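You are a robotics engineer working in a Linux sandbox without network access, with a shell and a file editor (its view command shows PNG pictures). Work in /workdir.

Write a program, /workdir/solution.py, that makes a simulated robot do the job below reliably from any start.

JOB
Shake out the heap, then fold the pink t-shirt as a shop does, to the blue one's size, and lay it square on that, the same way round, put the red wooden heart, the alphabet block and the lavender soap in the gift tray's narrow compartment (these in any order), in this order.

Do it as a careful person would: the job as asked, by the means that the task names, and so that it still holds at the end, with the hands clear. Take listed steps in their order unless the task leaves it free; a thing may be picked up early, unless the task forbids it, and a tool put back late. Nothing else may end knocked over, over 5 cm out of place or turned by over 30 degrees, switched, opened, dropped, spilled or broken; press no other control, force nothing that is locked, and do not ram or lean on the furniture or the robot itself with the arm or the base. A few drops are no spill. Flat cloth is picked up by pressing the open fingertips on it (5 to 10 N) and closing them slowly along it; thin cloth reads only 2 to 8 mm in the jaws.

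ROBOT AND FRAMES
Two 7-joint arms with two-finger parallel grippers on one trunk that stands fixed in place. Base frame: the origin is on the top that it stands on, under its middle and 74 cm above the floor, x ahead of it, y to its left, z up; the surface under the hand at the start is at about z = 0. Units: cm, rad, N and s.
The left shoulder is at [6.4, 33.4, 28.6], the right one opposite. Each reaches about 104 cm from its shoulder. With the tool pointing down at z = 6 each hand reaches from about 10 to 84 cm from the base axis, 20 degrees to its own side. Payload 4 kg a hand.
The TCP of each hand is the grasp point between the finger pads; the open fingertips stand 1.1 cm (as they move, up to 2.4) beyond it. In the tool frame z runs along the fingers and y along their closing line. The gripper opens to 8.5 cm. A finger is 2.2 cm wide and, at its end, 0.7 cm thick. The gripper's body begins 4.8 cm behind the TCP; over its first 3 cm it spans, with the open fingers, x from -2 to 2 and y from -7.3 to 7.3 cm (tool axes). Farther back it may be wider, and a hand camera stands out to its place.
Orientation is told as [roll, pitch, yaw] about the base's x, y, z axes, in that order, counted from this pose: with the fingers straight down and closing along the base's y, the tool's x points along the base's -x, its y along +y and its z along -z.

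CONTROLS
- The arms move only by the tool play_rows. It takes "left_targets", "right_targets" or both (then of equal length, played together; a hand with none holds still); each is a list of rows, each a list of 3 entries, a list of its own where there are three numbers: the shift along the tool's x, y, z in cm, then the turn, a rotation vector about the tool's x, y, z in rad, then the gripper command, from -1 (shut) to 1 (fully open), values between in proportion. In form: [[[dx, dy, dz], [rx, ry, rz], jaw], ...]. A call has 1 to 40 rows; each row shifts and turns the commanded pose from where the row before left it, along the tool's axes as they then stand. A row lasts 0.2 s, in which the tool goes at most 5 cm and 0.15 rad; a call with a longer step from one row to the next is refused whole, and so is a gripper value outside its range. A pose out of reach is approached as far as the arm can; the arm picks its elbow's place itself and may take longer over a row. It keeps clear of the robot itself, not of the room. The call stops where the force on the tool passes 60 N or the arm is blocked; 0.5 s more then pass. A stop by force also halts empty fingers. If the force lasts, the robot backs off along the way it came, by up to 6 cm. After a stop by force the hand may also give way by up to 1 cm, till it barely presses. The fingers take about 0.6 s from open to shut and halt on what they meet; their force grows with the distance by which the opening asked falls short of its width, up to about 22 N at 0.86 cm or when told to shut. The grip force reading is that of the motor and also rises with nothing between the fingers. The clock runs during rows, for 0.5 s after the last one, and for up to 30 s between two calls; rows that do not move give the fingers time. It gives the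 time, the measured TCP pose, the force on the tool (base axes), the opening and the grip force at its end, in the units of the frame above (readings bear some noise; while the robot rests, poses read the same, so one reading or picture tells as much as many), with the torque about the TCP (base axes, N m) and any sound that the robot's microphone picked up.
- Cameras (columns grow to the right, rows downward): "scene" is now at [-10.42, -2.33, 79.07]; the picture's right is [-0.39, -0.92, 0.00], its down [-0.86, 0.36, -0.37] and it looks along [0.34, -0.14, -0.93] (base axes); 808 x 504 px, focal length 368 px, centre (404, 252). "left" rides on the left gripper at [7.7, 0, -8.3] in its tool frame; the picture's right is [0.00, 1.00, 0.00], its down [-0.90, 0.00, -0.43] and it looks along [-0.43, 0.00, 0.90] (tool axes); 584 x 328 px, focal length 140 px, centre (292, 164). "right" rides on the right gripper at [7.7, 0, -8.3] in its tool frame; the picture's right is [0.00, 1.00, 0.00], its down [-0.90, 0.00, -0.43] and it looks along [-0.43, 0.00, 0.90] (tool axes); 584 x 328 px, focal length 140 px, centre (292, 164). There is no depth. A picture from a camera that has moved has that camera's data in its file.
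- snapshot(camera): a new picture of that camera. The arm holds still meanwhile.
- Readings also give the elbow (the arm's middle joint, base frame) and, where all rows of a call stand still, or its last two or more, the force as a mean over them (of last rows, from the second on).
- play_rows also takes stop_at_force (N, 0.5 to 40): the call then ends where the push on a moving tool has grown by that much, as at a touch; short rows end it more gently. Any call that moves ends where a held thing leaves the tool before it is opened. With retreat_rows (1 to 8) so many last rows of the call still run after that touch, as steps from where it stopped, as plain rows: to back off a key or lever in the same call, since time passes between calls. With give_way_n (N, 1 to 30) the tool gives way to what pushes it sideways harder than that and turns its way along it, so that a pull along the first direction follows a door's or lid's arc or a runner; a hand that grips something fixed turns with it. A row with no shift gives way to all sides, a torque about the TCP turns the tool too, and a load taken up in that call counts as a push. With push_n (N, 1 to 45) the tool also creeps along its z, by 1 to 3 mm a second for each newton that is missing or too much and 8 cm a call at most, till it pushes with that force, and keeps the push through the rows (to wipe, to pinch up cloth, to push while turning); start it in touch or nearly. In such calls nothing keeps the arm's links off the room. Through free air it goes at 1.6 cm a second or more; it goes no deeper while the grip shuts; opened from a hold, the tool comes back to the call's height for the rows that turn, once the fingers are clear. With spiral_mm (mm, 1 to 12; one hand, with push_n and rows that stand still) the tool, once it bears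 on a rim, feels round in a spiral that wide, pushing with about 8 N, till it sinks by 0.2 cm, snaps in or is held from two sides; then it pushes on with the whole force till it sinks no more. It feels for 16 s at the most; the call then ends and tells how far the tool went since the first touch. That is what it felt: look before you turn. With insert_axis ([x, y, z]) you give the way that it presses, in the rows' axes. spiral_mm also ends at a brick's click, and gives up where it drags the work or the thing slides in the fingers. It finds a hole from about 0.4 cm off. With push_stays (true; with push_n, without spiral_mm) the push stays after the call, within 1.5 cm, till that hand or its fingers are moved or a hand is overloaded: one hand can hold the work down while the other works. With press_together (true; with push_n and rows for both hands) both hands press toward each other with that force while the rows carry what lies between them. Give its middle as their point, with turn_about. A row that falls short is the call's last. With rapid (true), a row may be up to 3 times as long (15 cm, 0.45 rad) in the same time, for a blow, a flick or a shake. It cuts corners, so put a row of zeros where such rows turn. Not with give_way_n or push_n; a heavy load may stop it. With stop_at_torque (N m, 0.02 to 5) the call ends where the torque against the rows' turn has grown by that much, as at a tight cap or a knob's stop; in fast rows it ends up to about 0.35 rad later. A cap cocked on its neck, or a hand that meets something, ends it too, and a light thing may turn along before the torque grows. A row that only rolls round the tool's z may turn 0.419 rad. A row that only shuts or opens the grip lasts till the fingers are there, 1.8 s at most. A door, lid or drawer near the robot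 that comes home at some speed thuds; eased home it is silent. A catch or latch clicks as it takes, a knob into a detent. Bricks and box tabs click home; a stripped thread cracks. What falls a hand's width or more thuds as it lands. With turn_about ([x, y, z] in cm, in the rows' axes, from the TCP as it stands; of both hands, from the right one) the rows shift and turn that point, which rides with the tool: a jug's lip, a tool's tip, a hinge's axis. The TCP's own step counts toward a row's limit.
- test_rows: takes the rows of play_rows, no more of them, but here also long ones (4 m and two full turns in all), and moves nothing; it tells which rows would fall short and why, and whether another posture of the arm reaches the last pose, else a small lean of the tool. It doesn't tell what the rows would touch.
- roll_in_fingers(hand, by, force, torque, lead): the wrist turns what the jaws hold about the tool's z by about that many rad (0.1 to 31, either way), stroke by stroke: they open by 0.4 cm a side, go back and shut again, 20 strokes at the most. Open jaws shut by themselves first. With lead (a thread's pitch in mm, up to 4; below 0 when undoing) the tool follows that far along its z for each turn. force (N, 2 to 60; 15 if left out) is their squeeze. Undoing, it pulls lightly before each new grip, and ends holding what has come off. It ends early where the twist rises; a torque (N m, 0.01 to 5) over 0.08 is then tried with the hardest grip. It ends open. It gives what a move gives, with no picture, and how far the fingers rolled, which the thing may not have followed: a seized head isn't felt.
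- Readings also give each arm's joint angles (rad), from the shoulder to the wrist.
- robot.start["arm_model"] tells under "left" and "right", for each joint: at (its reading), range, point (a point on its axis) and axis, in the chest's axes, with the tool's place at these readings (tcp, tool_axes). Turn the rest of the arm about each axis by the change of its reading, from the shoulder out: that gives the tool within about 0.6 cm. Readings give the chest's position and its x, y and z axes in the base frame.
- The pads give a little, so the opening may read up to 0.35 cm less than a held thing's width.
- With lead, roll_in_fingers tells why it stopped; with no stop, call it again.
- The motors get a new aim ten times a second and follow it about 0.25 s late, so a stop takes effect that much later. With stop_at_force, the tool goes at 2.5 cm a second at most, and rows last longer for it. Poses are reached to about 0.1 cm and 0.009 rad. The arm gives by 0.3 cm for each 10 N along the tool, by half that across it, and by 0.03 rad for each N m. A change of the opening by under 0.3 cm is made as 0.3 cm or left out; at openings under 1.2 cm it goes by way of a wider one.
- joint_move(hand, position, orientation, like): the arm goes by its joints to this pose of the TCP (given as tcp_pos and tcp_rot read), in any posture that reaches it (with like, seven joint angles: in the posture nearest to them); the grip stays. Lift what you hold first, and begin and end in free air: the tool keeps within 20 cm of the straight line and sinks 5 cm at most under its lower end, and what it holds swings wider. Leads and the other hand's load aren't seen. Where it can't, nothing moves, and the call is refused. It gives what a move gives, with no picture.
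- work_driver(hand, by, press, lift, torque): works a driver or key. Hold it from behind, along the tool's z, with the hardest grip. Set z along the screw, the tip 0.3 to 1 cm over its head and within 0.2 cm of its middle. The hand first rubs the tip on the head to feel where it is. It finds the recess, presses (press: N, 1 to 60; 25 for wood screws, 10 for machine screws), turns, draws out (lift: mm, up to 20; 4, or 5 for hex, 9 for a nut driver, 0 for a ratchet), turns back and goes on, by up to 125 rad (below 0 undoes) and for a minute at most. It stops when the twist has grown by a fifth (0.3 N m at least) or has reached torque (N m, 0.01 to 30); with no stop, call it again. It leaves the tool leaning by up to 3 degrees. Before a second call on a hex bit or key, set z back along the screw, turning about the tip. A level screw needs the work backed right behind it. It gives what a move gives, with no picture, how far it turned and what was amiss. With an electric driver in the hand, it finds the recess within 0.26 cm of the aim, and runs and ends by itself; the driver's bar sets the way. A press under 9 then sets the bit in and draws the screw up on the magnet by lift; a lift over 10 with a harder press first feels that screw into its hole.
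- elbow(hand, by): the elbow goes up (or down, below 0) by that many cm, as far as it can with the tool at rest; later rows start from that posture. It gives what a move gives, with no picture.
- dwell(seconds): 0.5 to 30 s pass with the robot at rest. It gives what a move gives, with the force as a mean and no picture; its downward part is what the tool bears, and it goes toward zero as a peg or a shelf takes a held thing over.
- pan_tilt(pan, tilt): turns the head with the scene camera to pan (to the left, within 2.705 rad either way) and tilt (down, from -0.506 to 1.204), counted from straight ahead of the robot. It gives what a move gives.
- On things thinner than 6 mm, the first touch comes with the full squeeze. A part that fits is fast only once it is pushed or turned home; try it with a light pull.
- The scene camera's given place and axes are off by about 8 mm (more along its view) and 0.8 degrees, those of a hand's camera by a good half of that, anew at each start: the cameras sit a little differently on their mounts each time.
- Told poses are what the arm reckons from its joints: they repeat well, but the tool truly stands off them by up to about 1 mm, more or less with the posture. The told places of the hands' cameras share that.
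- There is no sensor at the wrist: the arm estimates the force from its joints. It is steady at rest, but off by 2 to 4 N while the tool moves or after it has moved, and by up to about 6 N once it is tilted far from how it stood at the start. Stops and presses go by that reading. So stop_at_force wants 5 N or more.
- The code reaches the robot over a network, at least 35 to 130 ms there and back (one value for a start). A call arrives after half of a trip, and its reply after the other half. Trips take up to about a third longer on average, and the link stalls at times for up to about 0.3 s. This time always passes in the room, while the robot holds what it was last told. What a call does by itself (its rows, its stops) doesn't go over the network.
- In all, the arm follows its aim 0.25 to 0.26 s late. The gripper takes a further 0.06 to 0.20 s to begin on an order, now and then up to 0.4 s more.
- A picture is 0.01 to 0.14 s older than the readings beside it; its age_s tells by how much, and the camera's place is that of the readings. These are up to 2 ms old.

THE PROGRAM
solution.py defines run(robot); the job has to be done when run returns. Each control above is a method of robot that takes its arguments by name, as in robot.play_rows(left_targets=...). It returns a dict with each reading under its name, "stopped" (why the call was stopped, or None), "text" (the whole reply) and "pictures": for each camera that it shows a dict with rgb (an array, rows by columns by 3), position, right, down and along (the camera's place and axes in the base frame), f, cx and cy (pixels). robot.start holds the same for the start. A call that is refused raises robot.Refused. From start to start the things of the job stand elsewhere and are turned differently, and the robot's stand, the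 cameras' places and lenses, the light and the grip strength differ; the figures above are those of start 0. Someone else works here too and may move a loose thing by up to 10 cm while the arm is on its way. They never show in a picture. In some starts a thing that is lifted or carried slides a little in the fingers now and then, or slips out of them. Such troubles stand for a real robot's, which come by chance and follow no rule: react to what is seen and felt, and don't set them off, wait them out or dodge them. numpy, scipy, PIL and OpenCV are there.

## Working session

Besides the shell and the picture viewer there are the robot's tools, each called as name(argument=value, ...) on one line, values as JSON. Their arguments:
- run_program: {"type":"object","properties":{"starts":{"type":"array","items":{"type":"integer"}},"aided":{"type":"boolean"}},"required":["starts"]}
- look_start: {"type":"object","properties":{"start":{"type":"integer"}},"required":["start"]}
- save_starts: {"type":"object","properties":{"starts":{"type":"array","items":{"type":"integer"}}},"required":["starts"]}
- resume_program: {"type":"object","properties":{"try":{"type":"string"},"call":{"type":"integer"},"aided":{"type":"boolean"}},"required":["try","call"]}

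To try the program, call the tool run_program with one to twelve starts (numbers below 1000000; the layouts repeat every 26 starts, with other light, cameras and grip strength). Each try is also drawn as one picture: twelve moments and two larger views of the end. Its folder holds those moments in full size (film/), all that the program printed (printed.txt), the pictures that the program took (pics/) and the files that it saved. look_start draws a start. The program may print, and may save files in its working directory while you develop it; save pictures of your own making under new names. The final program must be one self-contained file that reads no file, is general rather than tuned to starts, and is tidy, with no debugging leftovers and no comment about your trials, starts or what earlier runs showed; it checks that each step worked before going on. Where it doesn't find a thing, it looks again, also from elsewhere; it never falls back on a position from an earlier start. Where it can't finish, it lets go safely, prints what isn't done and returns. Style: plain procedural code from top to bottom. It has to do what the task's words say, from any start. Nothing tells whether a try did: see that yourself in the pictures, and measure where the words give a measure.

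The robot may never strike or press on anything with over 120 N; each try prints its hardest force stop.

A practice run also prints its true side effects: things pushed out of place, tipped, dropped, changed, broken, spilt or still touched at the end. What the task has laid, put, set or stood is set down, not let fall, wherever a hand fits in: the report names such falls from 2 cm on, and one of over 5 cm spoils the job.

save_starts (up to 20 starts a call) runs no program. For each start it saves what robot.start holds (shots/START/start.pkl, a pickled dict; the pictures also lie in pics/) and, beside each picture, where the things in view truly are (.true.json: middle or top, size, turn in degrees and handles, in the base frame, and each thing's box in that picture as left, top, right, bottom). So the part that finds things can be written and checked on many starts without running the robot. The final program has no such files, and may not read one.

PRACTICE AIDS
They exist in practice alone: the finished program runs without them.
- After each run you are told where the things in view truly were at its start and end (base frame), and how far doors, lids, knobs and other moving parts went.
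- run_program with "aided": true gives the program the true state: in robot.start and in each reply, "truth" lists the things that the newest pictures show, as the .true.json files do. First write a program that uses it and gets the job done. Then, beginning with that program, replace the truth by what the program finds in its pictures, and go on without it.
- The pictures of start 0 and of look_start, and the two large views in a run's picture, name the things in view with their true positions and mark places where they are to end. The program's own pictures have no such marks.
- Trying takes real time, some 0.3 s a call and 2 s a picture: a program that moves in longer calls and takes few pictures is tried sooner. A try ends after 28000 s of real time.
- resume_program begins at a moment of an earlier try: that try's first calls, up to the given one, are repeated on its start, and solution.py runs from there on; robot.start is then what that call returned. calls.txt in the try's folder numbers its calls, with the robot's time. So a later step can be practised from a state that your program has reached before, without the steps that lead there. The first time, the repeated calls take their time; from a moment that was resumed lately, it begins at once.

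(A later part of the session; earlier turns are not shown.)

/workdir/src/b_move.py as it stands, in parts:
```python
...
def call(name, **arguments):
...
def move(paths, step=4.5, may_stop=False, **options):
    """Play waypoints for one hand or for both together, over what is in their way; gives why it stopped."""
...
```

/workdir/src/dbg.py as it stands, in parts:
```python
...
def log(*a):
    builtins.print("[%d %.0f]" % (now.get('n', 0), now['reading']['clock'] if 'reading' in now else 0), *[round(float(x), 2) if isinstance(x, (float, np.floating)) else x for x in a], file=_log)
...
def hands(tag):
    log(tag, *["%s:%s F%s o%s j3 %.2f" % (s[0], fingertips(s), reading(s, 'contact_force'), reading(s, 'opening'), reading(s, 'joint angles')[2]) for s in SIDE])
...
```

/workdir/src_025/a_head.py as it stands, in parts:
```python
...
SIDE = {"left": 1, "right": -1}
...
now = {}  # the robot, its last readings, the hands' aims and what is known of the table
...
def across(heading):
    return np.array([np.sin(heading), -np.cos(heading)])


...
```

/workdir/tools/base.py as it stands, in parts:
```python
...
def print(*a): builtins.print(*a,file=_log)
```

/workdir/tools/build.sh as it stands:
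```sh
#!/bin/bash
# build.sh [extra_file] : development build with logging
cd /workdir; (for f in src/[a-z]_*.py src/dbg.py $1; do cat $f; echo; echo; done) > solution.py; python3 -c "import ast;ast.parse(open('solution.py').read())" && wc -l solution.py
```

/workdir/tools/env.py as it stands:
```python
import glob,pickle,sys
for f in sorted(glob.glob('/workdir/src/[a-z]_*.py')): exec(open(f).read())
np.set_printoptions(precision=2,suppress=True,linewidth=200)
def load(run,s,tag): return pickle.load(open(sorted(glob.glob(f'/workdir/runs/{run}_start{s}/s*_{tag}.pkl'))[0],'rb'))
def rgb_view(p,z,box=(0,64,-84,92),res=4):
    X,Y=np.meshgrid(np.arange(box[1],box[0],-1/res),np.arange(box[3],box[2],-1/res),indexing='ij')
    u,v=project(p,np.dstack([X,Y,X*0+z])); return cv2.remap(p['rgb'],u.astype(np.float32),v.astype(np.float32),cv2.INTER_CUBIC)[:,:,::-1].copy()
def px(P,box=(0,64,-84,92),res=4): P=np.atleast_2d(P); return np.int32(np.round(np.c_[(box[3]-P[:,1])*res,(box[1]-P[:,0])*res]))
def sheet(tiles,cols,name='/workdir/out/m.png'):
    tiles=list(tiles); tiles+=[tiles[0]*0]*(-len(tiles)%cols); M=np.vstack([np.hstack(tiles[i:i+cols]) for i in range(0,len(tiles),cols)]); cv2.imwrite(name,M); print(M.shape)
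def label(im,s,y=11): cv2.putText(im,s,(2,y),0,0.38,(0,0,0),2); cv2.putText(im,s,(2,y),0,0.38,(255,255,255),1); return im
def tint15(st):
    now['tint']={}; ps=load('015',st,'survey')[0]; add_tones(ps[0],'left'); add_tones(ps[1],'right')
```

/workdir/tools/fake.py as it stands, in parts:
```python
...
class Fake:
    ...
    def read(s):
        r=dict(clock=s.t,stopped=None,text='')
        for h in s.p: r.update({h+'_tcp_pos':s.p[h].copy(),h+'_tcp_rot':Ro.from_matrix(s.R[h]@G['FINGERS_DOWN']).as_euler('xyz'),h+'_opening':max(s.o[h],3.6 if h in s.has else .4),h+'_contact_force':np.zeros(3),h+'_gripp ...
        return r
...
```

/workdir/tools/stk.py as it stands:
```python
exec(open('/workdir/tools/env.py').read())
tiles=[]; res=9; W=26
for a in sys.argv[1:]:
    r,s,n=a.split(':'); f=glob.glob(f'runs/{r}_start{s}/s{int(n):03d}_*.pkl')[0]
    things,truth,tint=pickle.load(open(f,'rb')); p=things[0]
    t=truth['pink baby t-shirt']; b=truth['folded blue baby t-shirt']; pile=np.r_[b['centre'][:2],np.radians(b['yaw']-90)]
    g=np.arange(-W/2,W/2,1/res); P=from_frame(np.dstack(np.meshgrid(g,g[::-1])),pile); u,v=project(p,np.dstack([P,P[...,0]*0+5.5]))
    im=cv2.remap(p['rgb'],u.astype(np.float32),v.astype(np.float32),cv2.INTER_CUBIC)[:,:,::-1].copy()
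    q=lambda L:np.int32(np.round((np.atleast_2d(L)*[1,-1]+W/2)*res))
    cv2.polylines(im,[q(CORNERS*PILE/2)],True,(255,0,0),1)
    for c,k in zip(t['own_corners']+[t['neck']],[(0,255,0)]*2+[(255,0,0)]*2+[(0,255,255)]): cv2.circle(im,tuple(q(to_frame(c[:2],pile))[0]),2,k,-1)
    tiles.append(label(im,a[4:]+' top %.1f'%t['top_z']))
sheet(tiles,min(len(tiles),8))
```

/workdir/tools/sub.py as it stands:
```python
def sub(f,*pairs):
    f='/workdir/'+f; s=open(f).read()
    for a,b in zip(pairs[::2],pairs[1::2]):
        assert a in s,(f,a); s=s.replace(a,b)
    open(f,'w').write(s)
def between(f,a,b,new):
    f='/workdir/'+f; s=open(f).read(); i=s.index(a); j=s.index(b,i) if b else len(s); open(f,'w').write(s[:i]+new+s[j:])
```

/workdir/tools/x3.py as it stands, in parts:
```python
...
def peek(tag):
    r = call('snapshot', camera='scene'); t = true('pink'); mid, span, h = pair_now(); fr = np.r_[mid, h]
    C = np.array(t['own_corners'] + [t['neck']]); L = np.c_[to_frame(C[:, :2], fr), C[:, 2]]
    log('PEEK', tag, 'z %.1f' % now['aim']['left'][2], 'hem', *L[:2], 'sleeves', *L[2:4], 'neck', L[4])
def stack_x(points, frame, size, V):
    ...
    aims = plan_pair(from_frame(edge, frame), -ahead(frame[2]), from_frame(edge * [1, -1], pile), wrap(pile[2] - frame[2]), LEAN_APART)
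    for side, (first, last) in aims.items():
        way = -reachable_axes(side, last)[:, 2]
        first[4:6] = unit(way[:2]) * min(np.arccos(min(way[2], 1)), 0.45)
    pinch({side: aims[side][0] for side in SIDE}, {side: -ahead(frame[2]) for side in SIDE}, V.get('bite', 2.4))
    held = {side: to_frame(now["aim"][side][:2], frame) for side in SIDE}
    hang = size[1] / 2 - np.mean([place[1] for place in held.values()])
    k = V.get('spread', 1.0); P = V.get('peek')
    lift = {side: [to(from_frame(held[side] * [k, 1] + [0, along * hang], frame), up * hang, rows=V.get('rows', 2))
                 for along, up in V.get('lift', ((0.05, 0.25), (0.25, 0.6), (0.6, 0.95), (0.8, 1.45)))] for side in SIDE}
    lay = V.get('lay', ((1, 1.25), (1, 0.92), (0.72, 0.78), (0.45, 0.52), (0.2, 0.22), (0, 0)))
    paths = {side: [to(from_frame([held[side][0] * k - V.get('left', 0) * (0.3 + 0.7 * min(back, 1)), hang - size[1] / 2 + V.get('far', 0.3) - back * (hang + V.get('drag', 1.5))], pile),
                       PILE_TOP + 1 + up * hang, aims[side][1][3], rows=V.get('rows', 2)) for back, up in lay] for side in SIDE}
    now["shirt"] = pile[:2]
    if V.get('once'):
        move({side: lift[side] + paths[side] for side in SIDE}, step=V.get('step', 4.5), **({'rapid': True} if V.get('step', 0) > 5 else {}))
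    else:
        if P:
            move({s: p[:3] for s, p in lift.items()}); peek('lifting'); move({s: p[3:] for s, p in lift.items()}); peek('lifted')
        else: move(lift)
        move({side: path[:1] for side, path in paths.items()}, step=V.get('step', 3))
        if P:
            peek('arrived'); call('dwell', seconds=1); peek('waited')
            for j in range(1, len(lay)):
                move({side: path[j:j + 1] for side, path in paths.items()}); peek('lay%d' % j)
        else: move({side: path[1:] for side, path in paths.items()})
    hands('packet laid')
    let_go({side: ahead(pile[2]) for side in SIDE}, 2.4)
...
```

resume_program(try="027_start49", call=139, aided=true)

```text
start 49: the program ran to its end; ended at 298 s after 28 calls; force stops 0; side effects: gift board was pushed out of place; picture: runs/028_start49/film.png
truly, at the start (base frame, cm): pink baby t-shirt middle [36.4, 6.3, 3.4], its own corners (two of the hem, then the upper outer ends) [[40.3, 1.5, 0.2], [38.6, 4.6, 0.2], [41.5, 14.3, 0.6], [27.4, 2.6, 0.1]], the middle of its top edge [32.1, 14.3, 0.8], 23% lying open; red wooden heart middle [42.3, -16.4, 1.7], turned 118.0 degrees; gift tray's narrow compartment top [24.9, 43.6, 0.5], turned 106.0 degrees; alphabet block middle [35.5, -20.0, 2.6], turned 124.0 degrees; lavender soap middle [28.7, -23.5, 1.9], turned 113.0 degrees; small green board middle [35.5, -20.0, 0.4], turned 118.0 degrees
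truly, at the end (base frame, cm): pink baby t-shirt middle [42.4, 48.6, 5.9], its own corners (two of the hem, then the upper outer ends) [[36.2, 40.0, 6.2], [32.9, 50.8, 6.1], [41.2, 44.0, 5.5], [39.2, 50.5, 6.2]], the middle of its top edge [34.3, 47.5, 6.2], 27% lying open; red wooden heart middle [46.5, -24.4, 1.7], turned 117.0 degrees; gift tray's narrow compartment top [24.9, 43.6, 0.5], turned 106.0 degrees; alphabet block middle [39.6, -27.9, 2.6], turned 123.0 degrees; lavender soap middle [32.9, -31.4, 1.9], turned 112.0 degrees; folded blue baby t-shirt middle [40.4, 48.4, 3.5], turned 107.0 degrees; folded yellow baby t-shirt middle [39.9, 47.7, 1.5], turned 106.0 degrees; white gift tray middle [36.3, 47.0, 1.3], turned 106.0 degrees; small green board middle [39.6, -27.9, 0.4], turned 117.0 degrees; rose-print napkin middle [21.0, 72.3, 1.8], its own corners [[24.1, 65.5, 0.1], [33.5, 74.9, 0.3], [10.0, 75.1, 0.1], [13.5, 64.7, 0.2]], 27% lying open
```

```bash
cd /workdir; cut -c1-200 runs/028_start49/log.txt; python3 - <<'E'
import glob,cv2,numpy as np
fs=sorted(glob.glob('/workdir/runs/028_start49/pics/*scene*.png')); print(fs)
ims=[cv2.imread(f) for f in fs[-9:]]
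T=[cv2.resize(i[0:300,0:420],(630,450)) for i in ims]
cv2.imwrite('/workdir/out/m.png',np.vstack([np.hstack(T[k:k+3]) for k in (0,3,6)]))
E
```

```text
[140 265] VARIANT {'peek': 1}
[140 265] FOLDED [44.9  4.  -0. ] [15.6 17.5]
[140 265] pair 0.46 [36.5  9.6  1.   4.7  0.   0.1  0. ] [36.  -1.1  1.   1.5 -0.  -0.1  0. ] tilt 0.0
[146 275] pinched tilt [ -2.3 -17.7] l:[39.2  9.5  1.9] F[-0.7  0.5 -1. ] o0.68 j3 -0.07 r:[38.6 -1.   2.2] F[ 1.4 -0.1  0.4] o0.48 j3 -0.71
[148 277] PEEK lifting z 14.1 hem [2.1 4.6 0.2] [-3.1  5.5  0.2] sleeves [3.9 0.4 5.9] [-2.9  0.1  6.8] neck [-2.3  1.2  0.2]
[150 278] PEEK lifted z 21.5 hem [3.9 1.4 6.3] [-3.9  1.7  5.8] sleeves [ 3.8  0.3 13.3] [-2.9 -0.2 14.1] neck [-2.3 -1.8  6.8]
[152 283] PEEK arrived z 24.1 hem [5.3 1.4 8.9] [-4.   1.4  7.9] sleeves [ 3.9  0.5 15.5] [-2.9 -0.5 16.1] neck [-2.2 -1.7  9.3]
[154 284] PEEK waited z 24.1 hem [5.4 1.3 8.9] [-4.1  1.3  7.9] sleeves [ 3.9  0.5 15.5] [-2.9 -0.6 16.1] neck [-2.2 -1.9  9.3]
[156 285] PEEK lay1 z 19.2 hem [5.7 0.9 4.1] [-4.4  1.5  4.7] sleeves [ 3.7  0.3 10.6] [-3.  -0.5 11.3] neck [-2.4 -2.   4.5]
[158 287] PEEK lay2 z 17.1 hem [ 5.9 -3.3  3.7] [-4.7 -3.2  4.6] sleeves [ 3.8 -1.1  8.8] [-2.9 -1.7  9.1] neck [-2.1 -4.5  3. ]
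[160 288] PEEK lay3 z 13.2 hem [ 6.  -7.7  3.8] [-4.8 -7.7  4.7] sleeves [ 3.9 -3.7  6.5] [-2.9 -4.5  6.9] neck [-1.7 -9.5  2.8]
[162 289] PEEK lay4 z 8.8 hem [  6.6 -10.9   4.8] [ -4.6 -11.3   5.3] sleeves [ 4.1 -5.8  5.7] [-2.7 -6.8  6.3] neck [ -1.5 -12.2   4.6]
[164 290] PEEK lay5 z 5.5 hem [  6.5 -13.6   5.6] [ -5.  -13.5   5.9] sleeves [ 4.1 -7.9  5.7] [-2.9 -8.3  6.2] neck [ -1.6 -13.8   5.9]
[164 290] packet laid l:[45.4 54.7  5.8] F[-3.1  0.2  4. ] o0.68 j3 0.25 r:[48.  44.7  6. ] F[ 0.9 -1.9  4. ] o0.44 j3 0.28
[167 297] STACKED beyond [ 0.9  1.3  0.3 -1.5] fill 0.87 print 8.06 collar [-1.  -1.8] 0.09 pleats 0.0 {'name': 'pink baby t-shirt', 'centre': [42.4, 48.6, 5.9], 'corners': [[51.5, 43.6, 5.9], [47.7, 
['/workdir/runs/028_start49/pics/180_scene.png', '/workdir/runs/028_start49/pics/182_scene.png', '/workdir/runs/028_start49/pics/184_scene.png', '/workdir/runs/028_start49/pics/186_scene.png', '/workdir/runs/028_start49/pics/188_scene.png', '/workdir/runs/028_start49/pics/190_scene.png', '/workdir/runs/028_start49/pics/192_scene.png', '/workdir/runs/028_start49/pics/194_scene.png', '/workdir/runs/028_start49/pics/196_scene.png']
```

View /workdir/out/m.png

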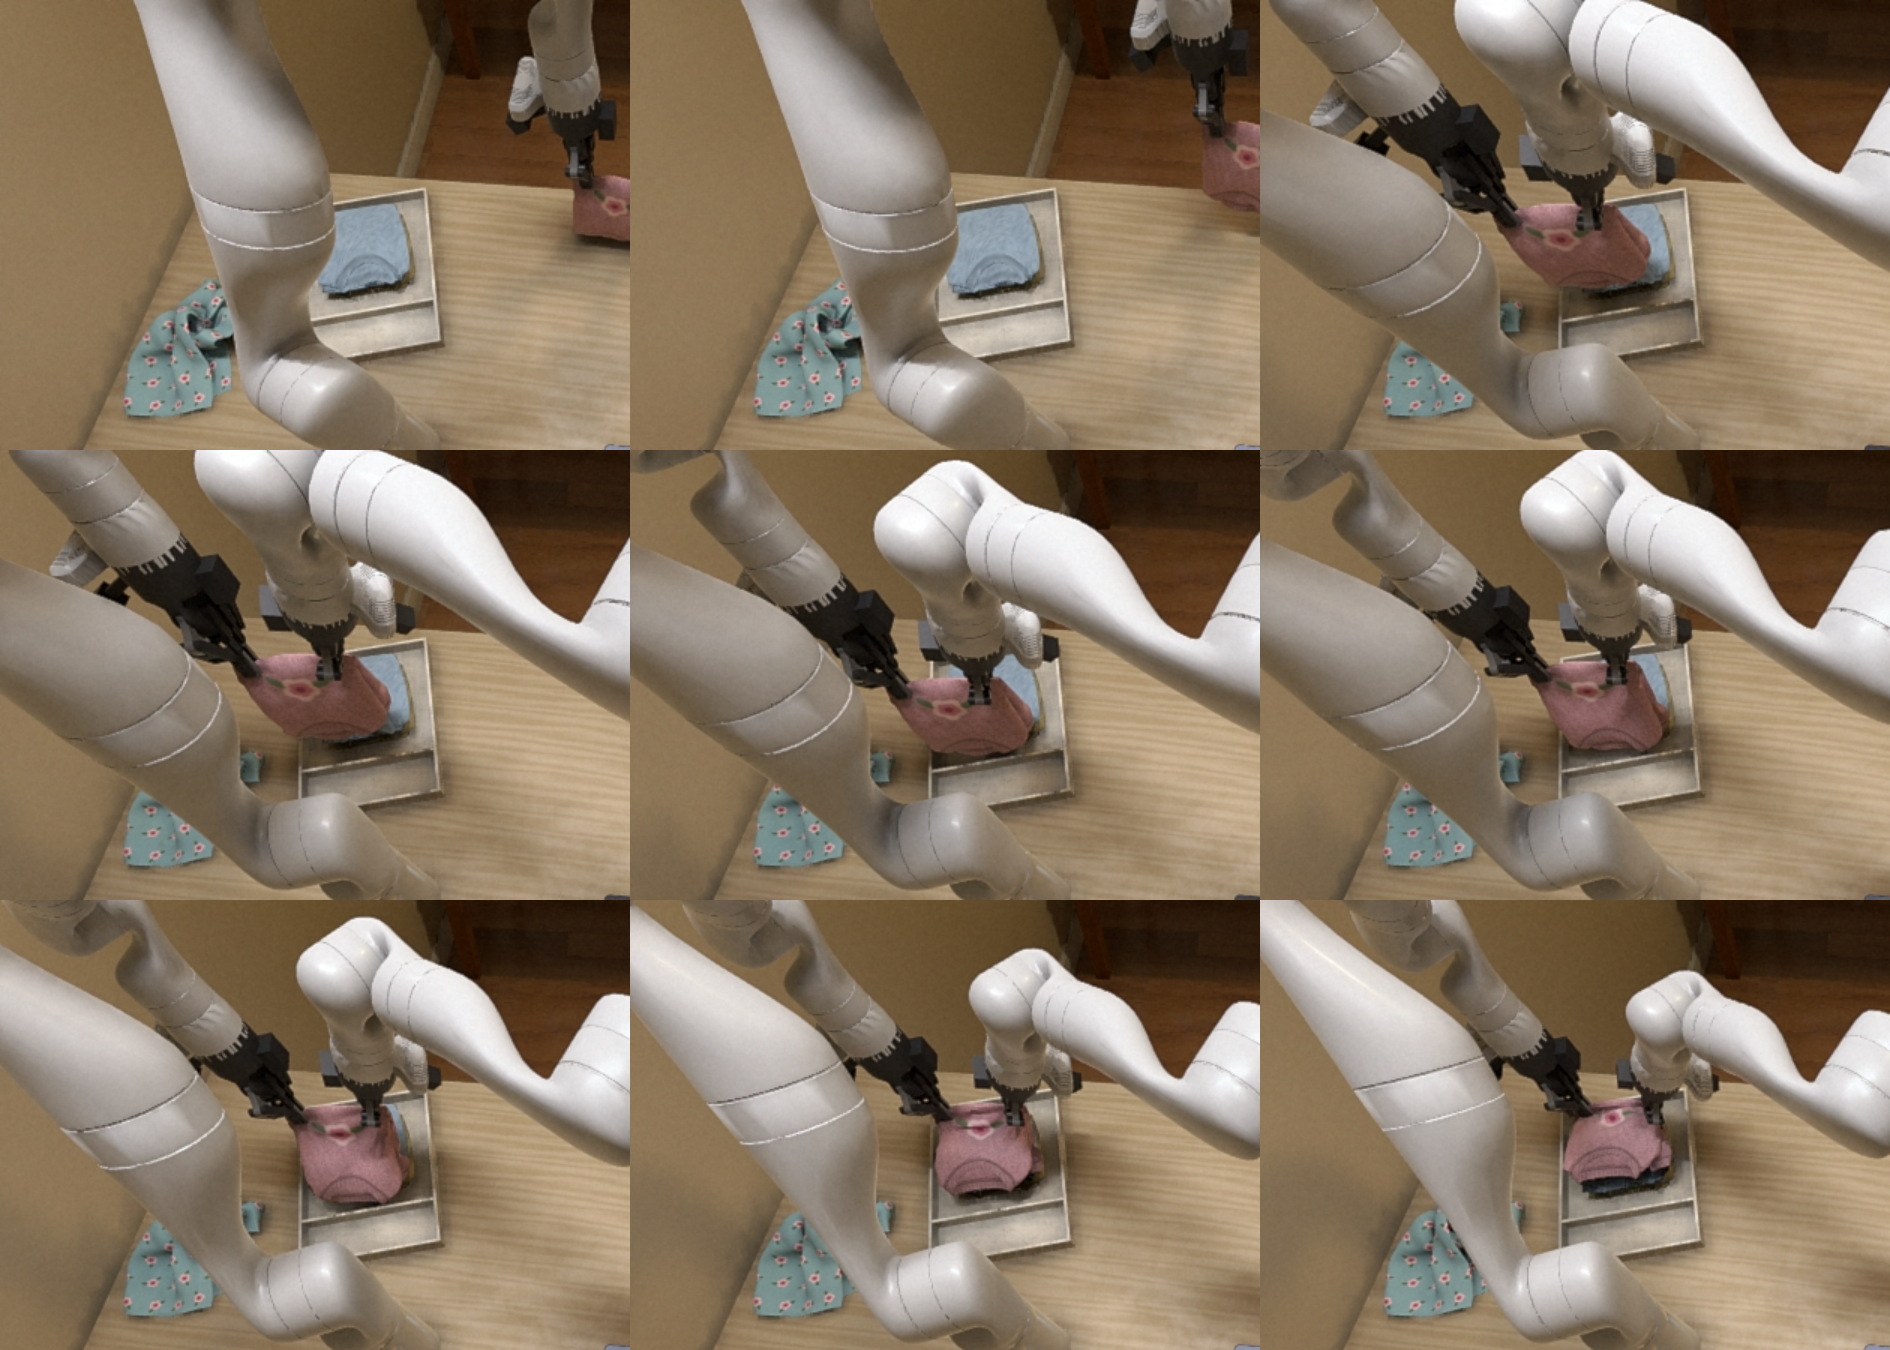

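```bash
cd /workdir; python3 - <<'E'
exec(open('/workdir/tools/sub.py').read())
sub('tools/x3.py',"up * hang, rows=V.get('rows', 2))\n                 for along","up * hang, lean=now['aim'][side][4:6] - SIDE[side] * across(frame[2]) * V.get('twist', 0) * min(up, 1), rows=V.get('rows', 2))\n                 for along",
"PILE_TOP + 1 + up * hang, aims[side][1][3], rows","PILE_TOP + 1 + up * hang, aims[side][1][3], now['aim'][side][4:6] - SIDE[side] * across(pile[2]) * V.get('twist', 0) * min(back * 2, 1), rows",
"        else: move({side: path[1:]","        else: call('dwell', seconds=V.get('wait', 0.5)); peek('arrived'); move({side: path[1:]",
"    hands('packet laid')","    peek('laid')")
E
echo '{"first":29,"v":[{}, {"twist":0.25}, {"inset":4.0}, {"spread":1.12}, {"once":1,"rows":1,"step":8}]}' > variants.json; tools/build.sh tools/x3.py
```

```text
1656 solution.py
```

resume_program(try="027_start49", call=139, aided=true)

```text
start 49: the program ran to its end; ended at 292 s after 16 calls; force stops 0; side effects: gift board was pushed out of place; picture: runs/029_start49/film.png
truly, at the start (base frame, cm): pink baby t-shirt middle [36.4, 6.3, 3.4], its own corners (two of the hem, then the upper outer ends) [[40.3, 1.5, 0.2], [38.6, 4.6, 0.2], [41.5, 14.3, 0.6], [27.4, 2.6, 0.1]], the middle of its top edge [32.1, 14.3, 0.8], 23% lying open; red wooden heart middle [42.3, -16.4, 1.7], turned 118.0 degrees; gift tray's narrow compartment top [24.9, 43.6, 0.5], turned 106.0 degrees; alphabet block middle [35.5, -20.0, 2.6], turned 124.0 degrees; lavender soap middle [28.7, -23.5, 1.9], turned 113.0 degrees; small green board middle [35.5, -20.0, 0.4], turned 118.0 degrees
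truly, at the end (base frame, cm): pink baby t-shirt middle [42.1, 48.3, 5.7], its own corners (two of the hem, then the upper outer ends) [[37.2, 38.3, 5.2], [31.8, 50.6, 5.4], [41.1, 43.7, 5.4], [38.9, 50.2, 6.2]], the middle of its top edge [34.2, 47.2, 5.8], 29% lying open; red wooden heart middle [46.5, -24.4, 1.7], turned 117.0 degrees; gift tray's narrow compartment top [24.9, 43.6, 0.5], turned 106.0 degrees; alphabet block middle [39.6, -27.9, 2.6], turned 123.0 degrees; lavender soap middle [32.9, -31.4, 1.9], turned 112.0 degrees; folded blue baby t-shirt middle [40.4, 48.4, 3.5], turned 107.0 degrees; folded yellow baby t-shirt middle [39.9, 47.7, 1.5], turned 106.0 degrees; white gift tray middle [36.3, 47.0, 1.3], turned 106.0 degrees; small green board middle [39.6, -27.9, 0.4], turned 117.0 degrees; rose-print napkin middle [21.0, 72.3, 1.8], its own corners [[24.1, 65.5, 0.1], [33.5, 74.9, 0.3], [10.0, 75.1, 0.1], [13.5, 64.7, 0.2]], 27% lying open
```

resume_program(try="027_start49", call=139, aided=true)

```text
start 49: the program ran to its end; ended at 293 s after 16 calls; force stops 0; side effects: gift board was pushed out of place; picture: runs/030_start49/film.png
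truly, at the start (base frame, cm): pink baby t-shirt middle [36.4, 6.3, 3.4], its own corners (two of the hem, then the upper outer ends) [[40.3, 1.5, 0.2], [38.6, 4.6, 0.2], [41.5, 14.3, 0.6], [27.4, 2.6, 0.1]], the middle of its top edge [32.1, 14.3, 0.8], 23% lying open; red wooden heart middle [42.3, -16.4, 1.7], turned 118.0 degrees; gift tray's narrow compartment top [24.9, 43.6, 0.5], turned 106.0 degrees; alphabet block middle [35.5, -20.0, 2.6], turned 124.0 degrees; lavender soap middle [28.7, -23.5, 1.9], turned 113.0 degrees; small green board middle [35.5, -20.0, 0.4], turned 118.0 degrees
truly, at the end (base frame, cm): pink baby t-shirt middle [42.3, 48.4, 6.0], its own corners (two of the hem, then the upper outer ends) [[36.7, 41.3, 5.9], [33.3, 48.9, 5.4], [41.6, 43.6, 6.0], [38.7, 50.2, 7.0]], the middle of its top edge [34.3, 46.7, 6.1], 27% lying open; red wooden heart middle [46.5, -24.4, 1.7], turned 117.0 degrees; gift tray's narrow compartment top [24.9, 43.6, 0.5], turned 106.0 degrees; alphabet block middle [39.6, -27.9, 2.6], turned 123.0 degrees; lavender soap middle [32.9, -31.4, 1.9], turned 112.0 degrees; folded blue baby t-shirt middle [40.4, 48.4, 3.5], turned 107.0 degrees; folded yellow baby t-shirt middle [39.9, 47.7, 1.5], turned 106.0 degrees; white gift tray middle [36.3, 47.0, 1.3], turned 106.0 degrees; small green board middle [39.6, -27.9, 0.4], turned 117.0 degrees; rose-print napkin middle [21.0, 72.3, 1.8], its own corners [[24.1, 65.5, 0.1], [33.5, 74.9, 0.3], [10.0, 75.1, 0.1], [13.5, 64.7, 0.2]], 27% lying open
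```

resume_program(try="027_start49", call=139, aided=true)

```text
start 49: the program ran to its end; ended at 292 s after 16 calls; force stops 0; side effects: gift board was pushed out of place; picture: runs/031_start49/film.png
truly, at the start (base frame, cm): pink baby t-shirt middle [36.4, 6.3, 3.4], its own corners (two of the hem, then the upper outer ends) [[40.3, 1.5, 0.2], [38.6, 4.6, 0.2], [41.5, 14.3, 0.6], [27.4, 2.6, 0.1]], the middle of its top edge [32.1, 14.3, 0.8], 23% lying open; red wooden heart middle [42.3, -16.4, 1.7], turned 118.0 degrees; gift tray's narrow compartment top [24.9, 43.6, 0.5], turned 106.0 degrees; alphabet block middle [35.5, -20.0, 2.6], turned 124.0 degrees; lavender soap middle [28.7, -23.5, 1.9], turned 113.0 degrees; small green board middle [35.5, -20.0, 0.4], turned 118.0 degrees
truly, at the end (base frame, cm): pink baby t-shirt middle [42.4, 48.5, 5.7], its own corners (two of the hem, then the upper outer ends) [[37.5, 38.7, 5.1], [31.6, 52.2, 5.3], [41.6, 44.2, 5.1], [39.8, 50.8, 6.2]], the middle of its top edge [34.2, 47.3, 5.4], 29% lying open; red wooden heart middle [46.5, -24.4, 1.7], turned 117.0 degrees; gift tray's narrow compartment top [24.9, 43.6, 0.5], turned 106.0 degrees; alphabet block middle [39.6, -27.9, 2.6], turned 123.0 degrees; lavender soap middle [32.9, -31.4, 1.9], turned 112.0 degrees; folded blue baby t-shirt middle [40.4, 48.4, 3.5], turned 107.0 degrees; folded yellow baby t-shirt middle [39.9, 47.7, 1.5], turned 106.0 degrees; white gift tray middle [36.3, 47.0, 1.3], turned 106.0 degrees; small green board middle [39.6, -27.9, 0.4], turned 117.0 degrees; rose-print napkin middle [21.0, 72.3, 1.8], its own corners [[24.1, 65.5, 0.1], [33.5, 74.9, 0.3], [10.0, 75.1, 0.1], [13.5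, 64.7, 0.2]], 27% lying open
```

resume_program(try="027_start49", call=139, aided=true)

```text
start 49: the program ran to its end; ended at 291 s after 16 calls; force stops 0; side effects: gift board was pushed out of place; picture: runs/032_start49/film.png
truly, at the start (base frame, cm): pink baby t-shirt middle [36.4, 6.3, 3.4], its own corners (two of the hem, then the upper outer ends) [[40.3, 1.5, 0.2], [38.6, 4.6, 0.2], [41.5, 14.3, 0.6], [27.4, 2.6, 0.1]], the middle of its top edge [32.1, 14.3, 0.8], 23% lying open; red wooden heart middle [42.3, -16.4, 1.7], turned 118.0 degrees; gift tray's narrow compartment top [24.9, 43.6, 0.5], turned 106.0 degrees; alphabet block middle [35.5, -20.0, 2.6], turned 124.0 degrees; lavender soap middle [28.7, -23.5, 1.9], turned 113.0 degrees; small green board middle [35.5, -20.0, 0.4], turned 118.0 degrees
truly, at the end (base frame, cm): pink baby t-shirt middle [42.0, 48.4, 5.8], its own corners (two of the hem, then the upper outer ends) [[36.1, 39.4, 5.9], [31.8, 51.3, 5.6], [41.8, 44.2, 5.2], [38.9, 50.0, 6.1]], the middle of its top edge [34.1, 47.2, 6.1], 28% lying open; red wooden heart middle [46.5, -24.4, 1.7], turned 117.0 degrees; gift tray's narrow compartment top [24.9, 43.6, 0.5], turned 106.0 degrees; alphabet block middle [39.6, -27.9, 2.6], turned 123.0 degrees; lavender soap middle [32.9, -31.4, 1.9], turned 112.0 degrees; folded blue baby t-shirt middle [40.4, 48.4, 3.5], turned 107.0 degrees; folded yellow baby t-shirt middle [39.9, 47.7, 1.5], turned 106.0 degrees; white gift tray middle [36.3, 47.0, 1.3], turned 106.0 degrees; small green board middle [39.6, -27.9, 0.4], turned 117.0 degrees; rose-print napkin middle [21.0, 72.3, 1.8], its own corners [[24.1, 65.5, 0.1], [33.5, 74.9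, 0.3], [10.0, 75.1, 0.1], [13.5, 64.7, 0.2]], 27% lying open
```

resume_program(try="027_start49", call=139, aided=true)

```text
start 49: the program ran to its end; ended at 286 s after 12 calls; force stops 0; side effects: gift board was pushed out of place; picture: runs/033_start49/film.png
truly, at the start (base frame, cm): pink baby t-shirt middle [36.4, 6.3, 3.4], its own corners (two of the hem, then the upper outer ends) [[40.3, 1.5, 0.2], [38.6, 4.6, 0.2], [41.5, 14.3, 0.6], [27.4, 2.6, 0.1]], the middle of its top edge [32.1, 14.3, 0.8], 23% lying open; red wooden heart middle [42.3, -16.4, 1.7], turned 118.0 degrees; gift tray's narrow compartment top [24.9, 43.6, 0.5], turned 106.0 degrees; alphabet block middle [35.5, -20.0, 2.6], turned 124.0 degrees; lavender soap middle [28.7, -23.5, 1.9], turned 113.0 degrees; small green board middle [35.5, -20.0, 0.4], turned 118.0 degrees
truly, at the end (base frame, cm): pink baby t-shirt middle [42.3, 48.3, 5.7], its own corners (two of the hem, then the upper outer ends) [[38.1, 37.9, 4.8], [31.8, 50.4, 5.5], [40.5, 43.8, 5.3], [38.7, 49.5, 6.2]], the middle of its top edge [34.4, 46.9, 6.1], 29% lying open; red wooden heart middle [46.5, -24.4, 1.7], turned 117.0 degrees; gift tray's narrow compartment top [24.9, 43.6, 0.5], turned 106.0 degrees; alphabet block middle [39.6, -27.9, 2.6], turned 123.0 degrees; lavender soap middle [32.9, -31.4, 1.9], turned 112.0 degrees; folded blue baby t-shirt middle [40.4, 48.4, 3.5], turned 107.0 degrees; folded yellow baby t-shirt middle [39.9, 47.7, 1.5], turned 106.0 degrees; white gift tray middle [36.3, 47.0, 1.3], turned 106.0 degrees; small green board middle [39.6, -27.9, 0.4], turned 117.0 degrees; rose-print napkin middle [21.0, 72.3, 1.8], its own corners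 [[24.1, 65.5, 0.1], [33.5, 74.9, 0.3], [10.0, 75.1, 0.1], [13.5, 64.7, 0.2]], 27% lying open
```

```bash
cd /workdir; cat > tools/xs.sh <<'E'
cd /workdir; A=""
for r in "$@"; do d=$(ls -d runs/${r}_*); grep -vE "FOLDED|\] pair" $d/log.txt | sed "s/{'name.*//" | cut -c1-170; f=$(ls $d/s*_down.pkl | tail -1); n=$(basename $f | cut -c2-4); A="$A $r:${d##*start}:$n"; done
python3 tools/stk.py $A
E
bash tools/xs.sh 028 029 030 031 032 033 | tail -n +14
```

```text
[140 265] VARIANT {}
[146 274] pinched tilt [ -2.6 -17.4] l:[39.1  9.6  1.9] F[-0.4 -0.6 -1.4] o0.64 j3 -0.06 r:[38.8 -1.   2.2] F[ 1.3 -0.2  0. ] o0.64 j3 -0.70
[150 282] PEEK arrived z 24.0 hem [6.7 0.9 8.9] [-4.8  0.5  7.9] sleeves [ 3.7  0.7 15.2] [-3.2 -0.6 15.9] neck [-2.4 -1.9  9.3]
[152 285] PEEK laid z 5.5 hem [  7.8 -12.8   5. ] [ -4.7 -14.3   5.4] sleeves [ 4.1 -8.   5.6] [-2.9 -8.2  6.2] neck [ -1.7 -13.8   5.9]
[155 292] STACKED beyond [ 1.8  1.4  0.3 -0.9] fill 0.82 print 8.0 collar [-0.8 -2. ] 0.09 pleats 0.0 
[155 292] TROUBLE the pink shirt does not lie square on the blue one
[140 265] VARIANT {'twist': 0.25}
[146 274] pinched tilt [ -2.5 -17.1] l:[39.1  9.5  1.8] F[ 0.   1.  -2.8] o0.64 j3 -0.09 r:[38.6 -1.   2.2] F[1.2 0.4 0.6] o0.48 j3 -0.70
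[150 282] PEEK arrived z 24.0 hem [4.  1.4 8.9] [-2.3  1.4  8.2] sleeves [ 3.8  0.4 15.5] [-3.  -0.6 15.4] neck [-2.  -2.4  9.1]
[152 284] PEEK laid z 5.5 hem [  4.5 -12.5   5.5] [ -3.4 -12.8   6.1] sleeves [ 4.2 -7.6  6.3] [-3.1 -8.3  7.2] neck [ -1.4 -13.5   5.9]
[155 293] STACKED beyond [ 0.9  1.5 -0.1 -1.1] fill 0.85 print 7.75 collar [-0.2 -2.2] 0.08 pleats 0.0 
[155 293] TROUBLE the pink shirt does not lie square on the blue one
[140 265] VARIANT {'inset': 4.0}
[146 274] pinched tilt [ -2.6 -17. ] l:[38.9  7.9  1.9] F[-0.5  0.3 -1.2] o0.4 j3 -0.07 r:[38.6  0.7  2.1] F[ 1.3 -0.1  0.1] o0.68 j3 -0.66
[150 282] PEEK arrived z 24.2 hem [7.  1.5 9.8] [-6.   1.5  7.8] sleeves [ 3.7  1.  15.4] [-2.8 -0.3 16.2] neck [-1.7 -1.6  9.1]
[152 284] PEEK laid z 5.5 hem [  7.9 -12.8   5.1] [ -6.2 -14.1   5.2] sleeves [ 3.9 -7.8  5.1] [-2.9 -7.5  6.2] neck [ -1.7 -14.1   5.3]
[155 292] STACKED beyond [ 1.7  1.6  0.2 -1. ] fill 0.81 print 7.06 collar [-0.2 -2.2] 0.1 pleats 0.0 
[155 292] TROUBLE the pink shirt does not lie square on the blue one
[140 265] VARIANT {'spread': 1.12}
[146 274] pinched tilt [ -1.9 -17.5] l:[39.1  9.6  1.9] F[-0.2 -0.7 -0.9] o0.64 j3 -0.06 r:[38.7 -0.9  2.2] F[ 1.4 -0.9  0.1] o0.48 j3 -0.69
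[150 282] PEEK arrived z 24.0 hem [6.  1.1 8.5] [-5.2  1.   8. ] sleeves [ 3.5  0.6 15.6] [-3.  -0.8 15.7] neck [-2.5 -2.   9.3]
[152 284] PEEK laid z 5.5 hem [  7.  -13.5   5.4] [ -5.5 -14.4   5.4] sleeves [ 3.9 -6.9  5.3] [-2.6 -8.4  6.2] neck [ -1.6 -13.8   5.9]
[155 291] STACKED beyond [ 1.   0.9  0.2 -1. ] fill 0.88 print 8.0 collar [-0.2 -2. ] 0.1 pleats 0.0 
[140 265] VARIANT {'once': 1, 'rows': 1, 'step': 8}
[146 274] pinched tilt [ -2.5 -18. ] l:[39.2  9.6  2. ] F[ 0.3  1.3 -2.5] o0.6 j3 -0.06 r:[38.7 -1.   2.2] F[ 1.6 -0.3  0.1] o0.6 j3 -0.71
[148 279] PEEK laid z 5.5 hem [  8.8 -12.8   5.1] [ -5.  -14.7   5.6] sleeves [ 3.8 -8.6  5.3] [-2.3 -9.   6.3] neck [ -1.3 -13.8   5.9]
[151 286] STACKED beyond [ 2.1  1.5  0.  -0.8] fill 0.81 print 7.81 collar [-0.2 -1.8] 0.09 pleats 0.0 
[151 286] TROUBLE the pink shirt does not lie square on the blue one
(234, 1404, 3)
```

View /workdir/out/m.png

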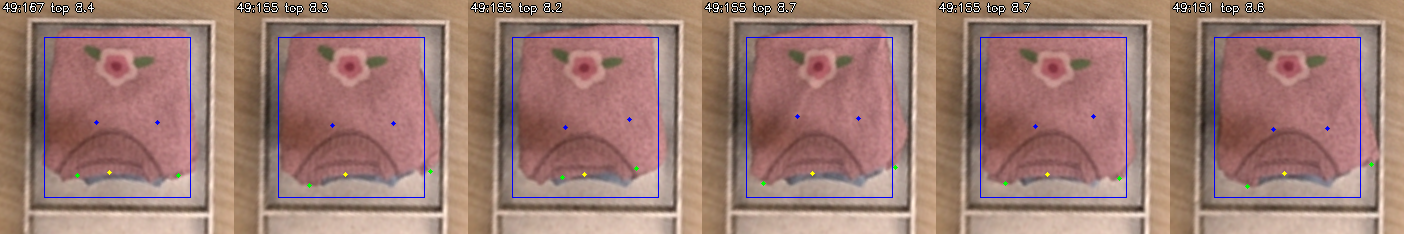

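```bash
cd /workdir; echo '{"first":34,"v":[{"twist":0.25,"spread":1.1,"far":-0.8,"left":0.3}, {"twist":0.35,"spread":1.1,"inset":1.7,"far":-0.8,"left":0.3}, {"twist":0.25,"spread":1.1,"far":-0.8,"left":0.3,"drag":0.5,"lay":[[1,1.25],[1,0.94],[0.68,0.88],[0.38,0.7],[0.14,0.4],[0,0]]}]}' > variants.json
```

```text
(no output)
```

resume_program(try="027_start49", call=139, aided=true)

```text
start 49: the program ran to its end; ended at 292 s after 16 calls; force stops 0; side effects: gift board was pushed out of place; picture: runs/034_start49/film.png
truly, at the start (base frame, cm): pink baby t-shirt middle [36.4, 6.3, 3.4], its own corners (two of the hem, then the upper outer ends) [[40.3, 1.5, 0.2], [38.6, 4.6, 0.2], [41.5, 14.3, 0.6], [27.4, 2.6, 0.1]], the middle of its top edge [32.1, 14.3, 0.8], 23% lying open; red wooden heart middle [42.3, -16.4, 1.7], turned 118.0 degrees; gift tray's narrow compartment top [24.9, 43.6, 0.5], turned 106.0 degrees; alphabet block middle [35.5, -20.0, 2.6], turned 124.0 degrees; lavender soap middle [28.7, -23.5, 1.9], turned 113.0 degrees; small green board middle [35.5, -20.0, 0.4], turned 118.0 degrees
truly, at the end (base frame, cm): pink baby t-shirt middle [41.3, 48.0, 5.8], its own corners (two of the hem, then the upper outer ends) [[35.7, 39.1, 5.7], [31.9, 49.7, 6.7], [40.3, 43.6, 5.7], [38.3, 49.9, 6.2]], the middle of its top edge [33.2, 46.6, 6.2], 28% lying open; red wooden heart middle [46.5, -24.4, 1.7], turned 117.0 degrees; gift tray's narrow compartment top [24.9, 43.6, 0.5], turned 106.0 degrees; alphabet block middle [39.6, -27.9, 2.6], turned 123.0 degrees; lavender soap middle [32.9, -31.4, 1.9], turned 112.0 degrees; folded blue baby t-shirt middle [40.4, 48.4, 3.5], turned 107.0 degrees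; folded yellow baby t-shirt middle [39.9, 47.7, 1.5], turned 106.0 degrees; white gift tray middle [36.3, 47.0, 1.3], turned 106.0 degrees; small green board middle [39.6, -27.9, 0.4], turned 117.0 degrees; rose-print napkin middle [21.0, 72.3, 1.8], its own corners [[24.1, 65.5, 0.1], [33.5, 74.9, 0.3], [10.0, 75.1, 0.1], [13.5, 64.7, 0.2]], 27% lying open
```

resume_program(try="027_start49", call=139, aided=true)

```text
start 49: the program ran to its end; ended at 291 s after 16 calls; force stops 0; side effects: gift board was pushed out of place; picture: runs/035_start49/film.png
truly, at the start (base frame, cm): pink baby t-shirt middle [36.4, 6.3, 3.4], its own corners (two of the hem, then the upper outer ends) [[40.3, 1.5, 0.2], [38.6, 4.6, 0.2], [41.5, 14.3, 0.6], [27.4, 2.6, 0.1]], the middle of its top edge [32.1, 14.3, 0.8], 23% lying open; red wooden heart middle [42.3, -16.4, 1.7], turned 118.0 degrees; gift tray's narrow compartment top [24.9, 43.6, 0.5], turned 106.0 degrees; alphabet block middle [35.5, -20.0, 2.6], turned 124.0 degrees; lavender soap middle [28.7, -23.5, 1.9], turned 113.0 degrees; small green board middle [35.5, -20.0, 0.4], turned 118.0 degrees
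truly, at the end (base frame, cm): pink baby t-shirt middle [41.0, 48.1, 5.9], its own corners (two of the hem, then the upper outer ends) [[34.5, 39.7, 6.2], [31.5, 51.6, 5.3], [40.3, 43.3, 5.6], [38.2, 49.9, 6.2]], the middle of its top edge [33.1, 46.6, 5.9], 28% lying open; red wooden heart middle [46.5, -24.4, 1.7], turned 117.0 degrees; gift tray's narrow compartment top [24.9, 43.6, 0.5], turned 106.0 degrees; alphabet block middle [39.6, -27.9, 2.6], turned 123.0 degrees; lavender soap middle [32.9, -31.4, 1.9], turned 112.0 degrees; folded blue baby t-shirt middle [40.4, 48.4, 3.5], turned 107.0 degrees; folded yellow baby t-shirt middle [39.9, 47.7, 1.5], turned 106.0 degrees; white gift tray middle [36.3, 47.0, 1.3], turned 106.0 degrees; small green board middle [39.6, -27.9, 0.4], turned 117.0 degrees; rose-print napkin middle [21.0, 72.3, 1.8], its own corners [[24.1, 65.5, 0.1], [33.5, 74.9, 0.3], [10.0, 75.1, 0.1], [13.5, 64.7, 0.2]], 27% lying open
```

resume_program(try="027_start49", call=139, aided=true)

```text
start 49: the program ran to its end; ended at 291 s after 16 calls; force stops 0; side effects: gift board was pushed out of place; picture: runs/036_start49/film.png
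truly, at the start (base frame, cm): pink baby t-shirt middle [36.4, 6.3, 3.4], its own corners (two of the hem, then the upper outer ends) [[40.3, 1.5, 0.2], [38.6, 4.6, 0.2], [41.5, 14.3, 0.6], [27.4, 2.6, 0.1]], the middle of its top edge [32.1, 14.3, 0.8], 23% lying open; red wooden heart middle [42.3, -16.4, 1.7], turned 118.0 degrees; gift tray's narrow compartment top [24.9, 43.6, 0.5], turned 106.0 degrees; alphabet block middle [35.5, -20.0, 2.6], turned 124.0 degrees; lavender soap middle [28.7, -23.5, 1.9], turned 113.0 degrees; small green board middle [35.5, -20.0, 0.4], turned 118.0 degrees
truly, at the end (base frame, cm): pink baby t-shirt middle [42.9, 48.8, 5.8], its own corners (two of the hem, then the upper outer ends) [[37.8, 39.9, 5.8], [34.2, 50.5, 5.3], [42.6, 44.4, 6.1], [39.8, 50.8, 6.4]], the middle of its top edge [34.0, 47.6, 4.9], 28% lying open; red wooden heart middle [46.5, -24.4, 1.7], turned 117.0 degrees; gift tray's narrow compartment top [24.9, 43.6, 0.5], turned 106.0 degrees; alphabet block middle [39.6, -27.9, 2.6], turned 123.0 degrees; lavender soap middle [32.9, -31.4, 1.9], turned 112.0 degrees; folded blue baby t-shirt middle [40.3, 48.4, 3.5], turned 107.0 degrees; folded yellow baby t-shirt middle [39.9, 47.7, 1.5], turned 106.0 degrees; white gift tray middle [36.3, 47.0, 1.3], turned 106.0 degrees; small green board middle [39.6, -27.9, 0.4], turned 117.0 degrees; rose-print napkin middle [21.0, 72.3, 1.8], its own corners [[24.1, 65.5, 0.1], [33.5, 74.9, 0.3], [10.0, 75.1, 0.1], [13.5, 64.7, 0.2]], 27% lying open
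```

```bash
cd /workdir; bash tools/xs.sh 034 035 036
```

```text
[140 265] VARIANT {'twist': 0.25, 'spread': 1.1, 'far': -0.8, 'left': 0.3}
[146 274] pinched tilt [ -2.1 -17.2] l:[39.1  9.6  1.9] F[ 0.2  1.2 -2.5] o0.64 j3 -0.06 r:[38.8 -1.   2.1] F[ 1.3 -0.4  0. ] o0.68 j3 -0.70
[150 281] PEEK arrived z 24.0 hem [6.  1.3 8.8] [-4.   1.8  7.8] sleeves [ 3.8  0.9 15.2] [-3.1 -0.5 15.9] neck [-2.  -1.7  9. ]
[152 284] PEEK laid z 5.5 hem [  6.9 -13.3   5.1] [ -4.7 -13.9   6.5] sleeves [ 3.8 -7.7  5.7] [-2.9 -7.9  6.4] neck [ -1.6 -13.9   6.3]
[155 292] STACKED beyond [1.4 0.1 0.1 0.2] fill 0.87 print 10.94 collar [-0.2 -3. ] 0.12 pleats 0.0 
[140 265] VARIANT {'twist': 0.35, 'spread': 1.1, 'inset': 1.7, 'far': -0.8, 'left': 0.3}
[146 273] pinched tilt [ -2.1 -17.4] l:[39.2 10.2  1.8] F[ 0.7 -0.5 -3. ] o0.68 j3 0.01 r:[38.7 -1.6  2. ] F[ 0.9 -1.1 -0.7] o0.48 j3 -0.45
[150 280] PEEK arrived z 23.9 hem [4.9 1.3 8.7] [-4.5  1.7  8.2] sleeves [ 3.9  0.4 15.7] [-3.  -0.3 16.2] neck [-2.  -1.9  9.2]
[152 283] PEEK laid z 5.5 hem [  6.3 -13.6   5.5] [ -6.  -13.1   5.3] sleeves [ 4.5 -7.3  5.9] [-2.7 -7.5  6.5] neck [ -1.6 -13.4   5.4]
[155 291] STACKED beyond [ 0.8 -0.1  0.1 -0.2] fill 0.89 print 7.75 collar [ 0.5 -3.2] 0.11 pleats 0.0 
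[140 265] VARIANT {'twist': 0.25, 'spread': 1.1, 'far': -0.8, 'left': 0.3, 'drag': 0.5, 'lay': [[1, 1.25], [1, 0.94], [0.68, 0.88], [0.38, 0.7], [0.14, 0.4], [0, 0]]}
[146 274] pinched tilt [ -2.5 -17.2] l:[39.   9.6  2. ] F[ 0.2  1.1 -1. ] o0.64 j3 -0.08 r:[38.8 -1.   2.1] F[ 1.5 -0.7  0.1] o0.68 j3 -0.63
[150 281] PEEK arrived z 24.0 hem [5.7 1.1 9. ] [-3.5  1.5  8.3] sleeves [ 3.8  0.9 15.4] [-3.1 -0.7 16.2] neck [-2.2 -2.1  9.3]
[152 284] PEEK laid z 5.5 hem [  6.9 -11.2   5.7] [ -4.1 -11.4   5.4] sleeves [ 4.  -5.4  6.2] [-3.  -6.3  6.4] neck [ -1.7 -12.8   4.7]
[155 291] STACKED beyond [ 0.9  1.4  0.3 -1.4] fill 0.89 print 9.12 collar [-0.5 -2.2] 0.11 pleats 0.0 
(234, 702, 3)
```

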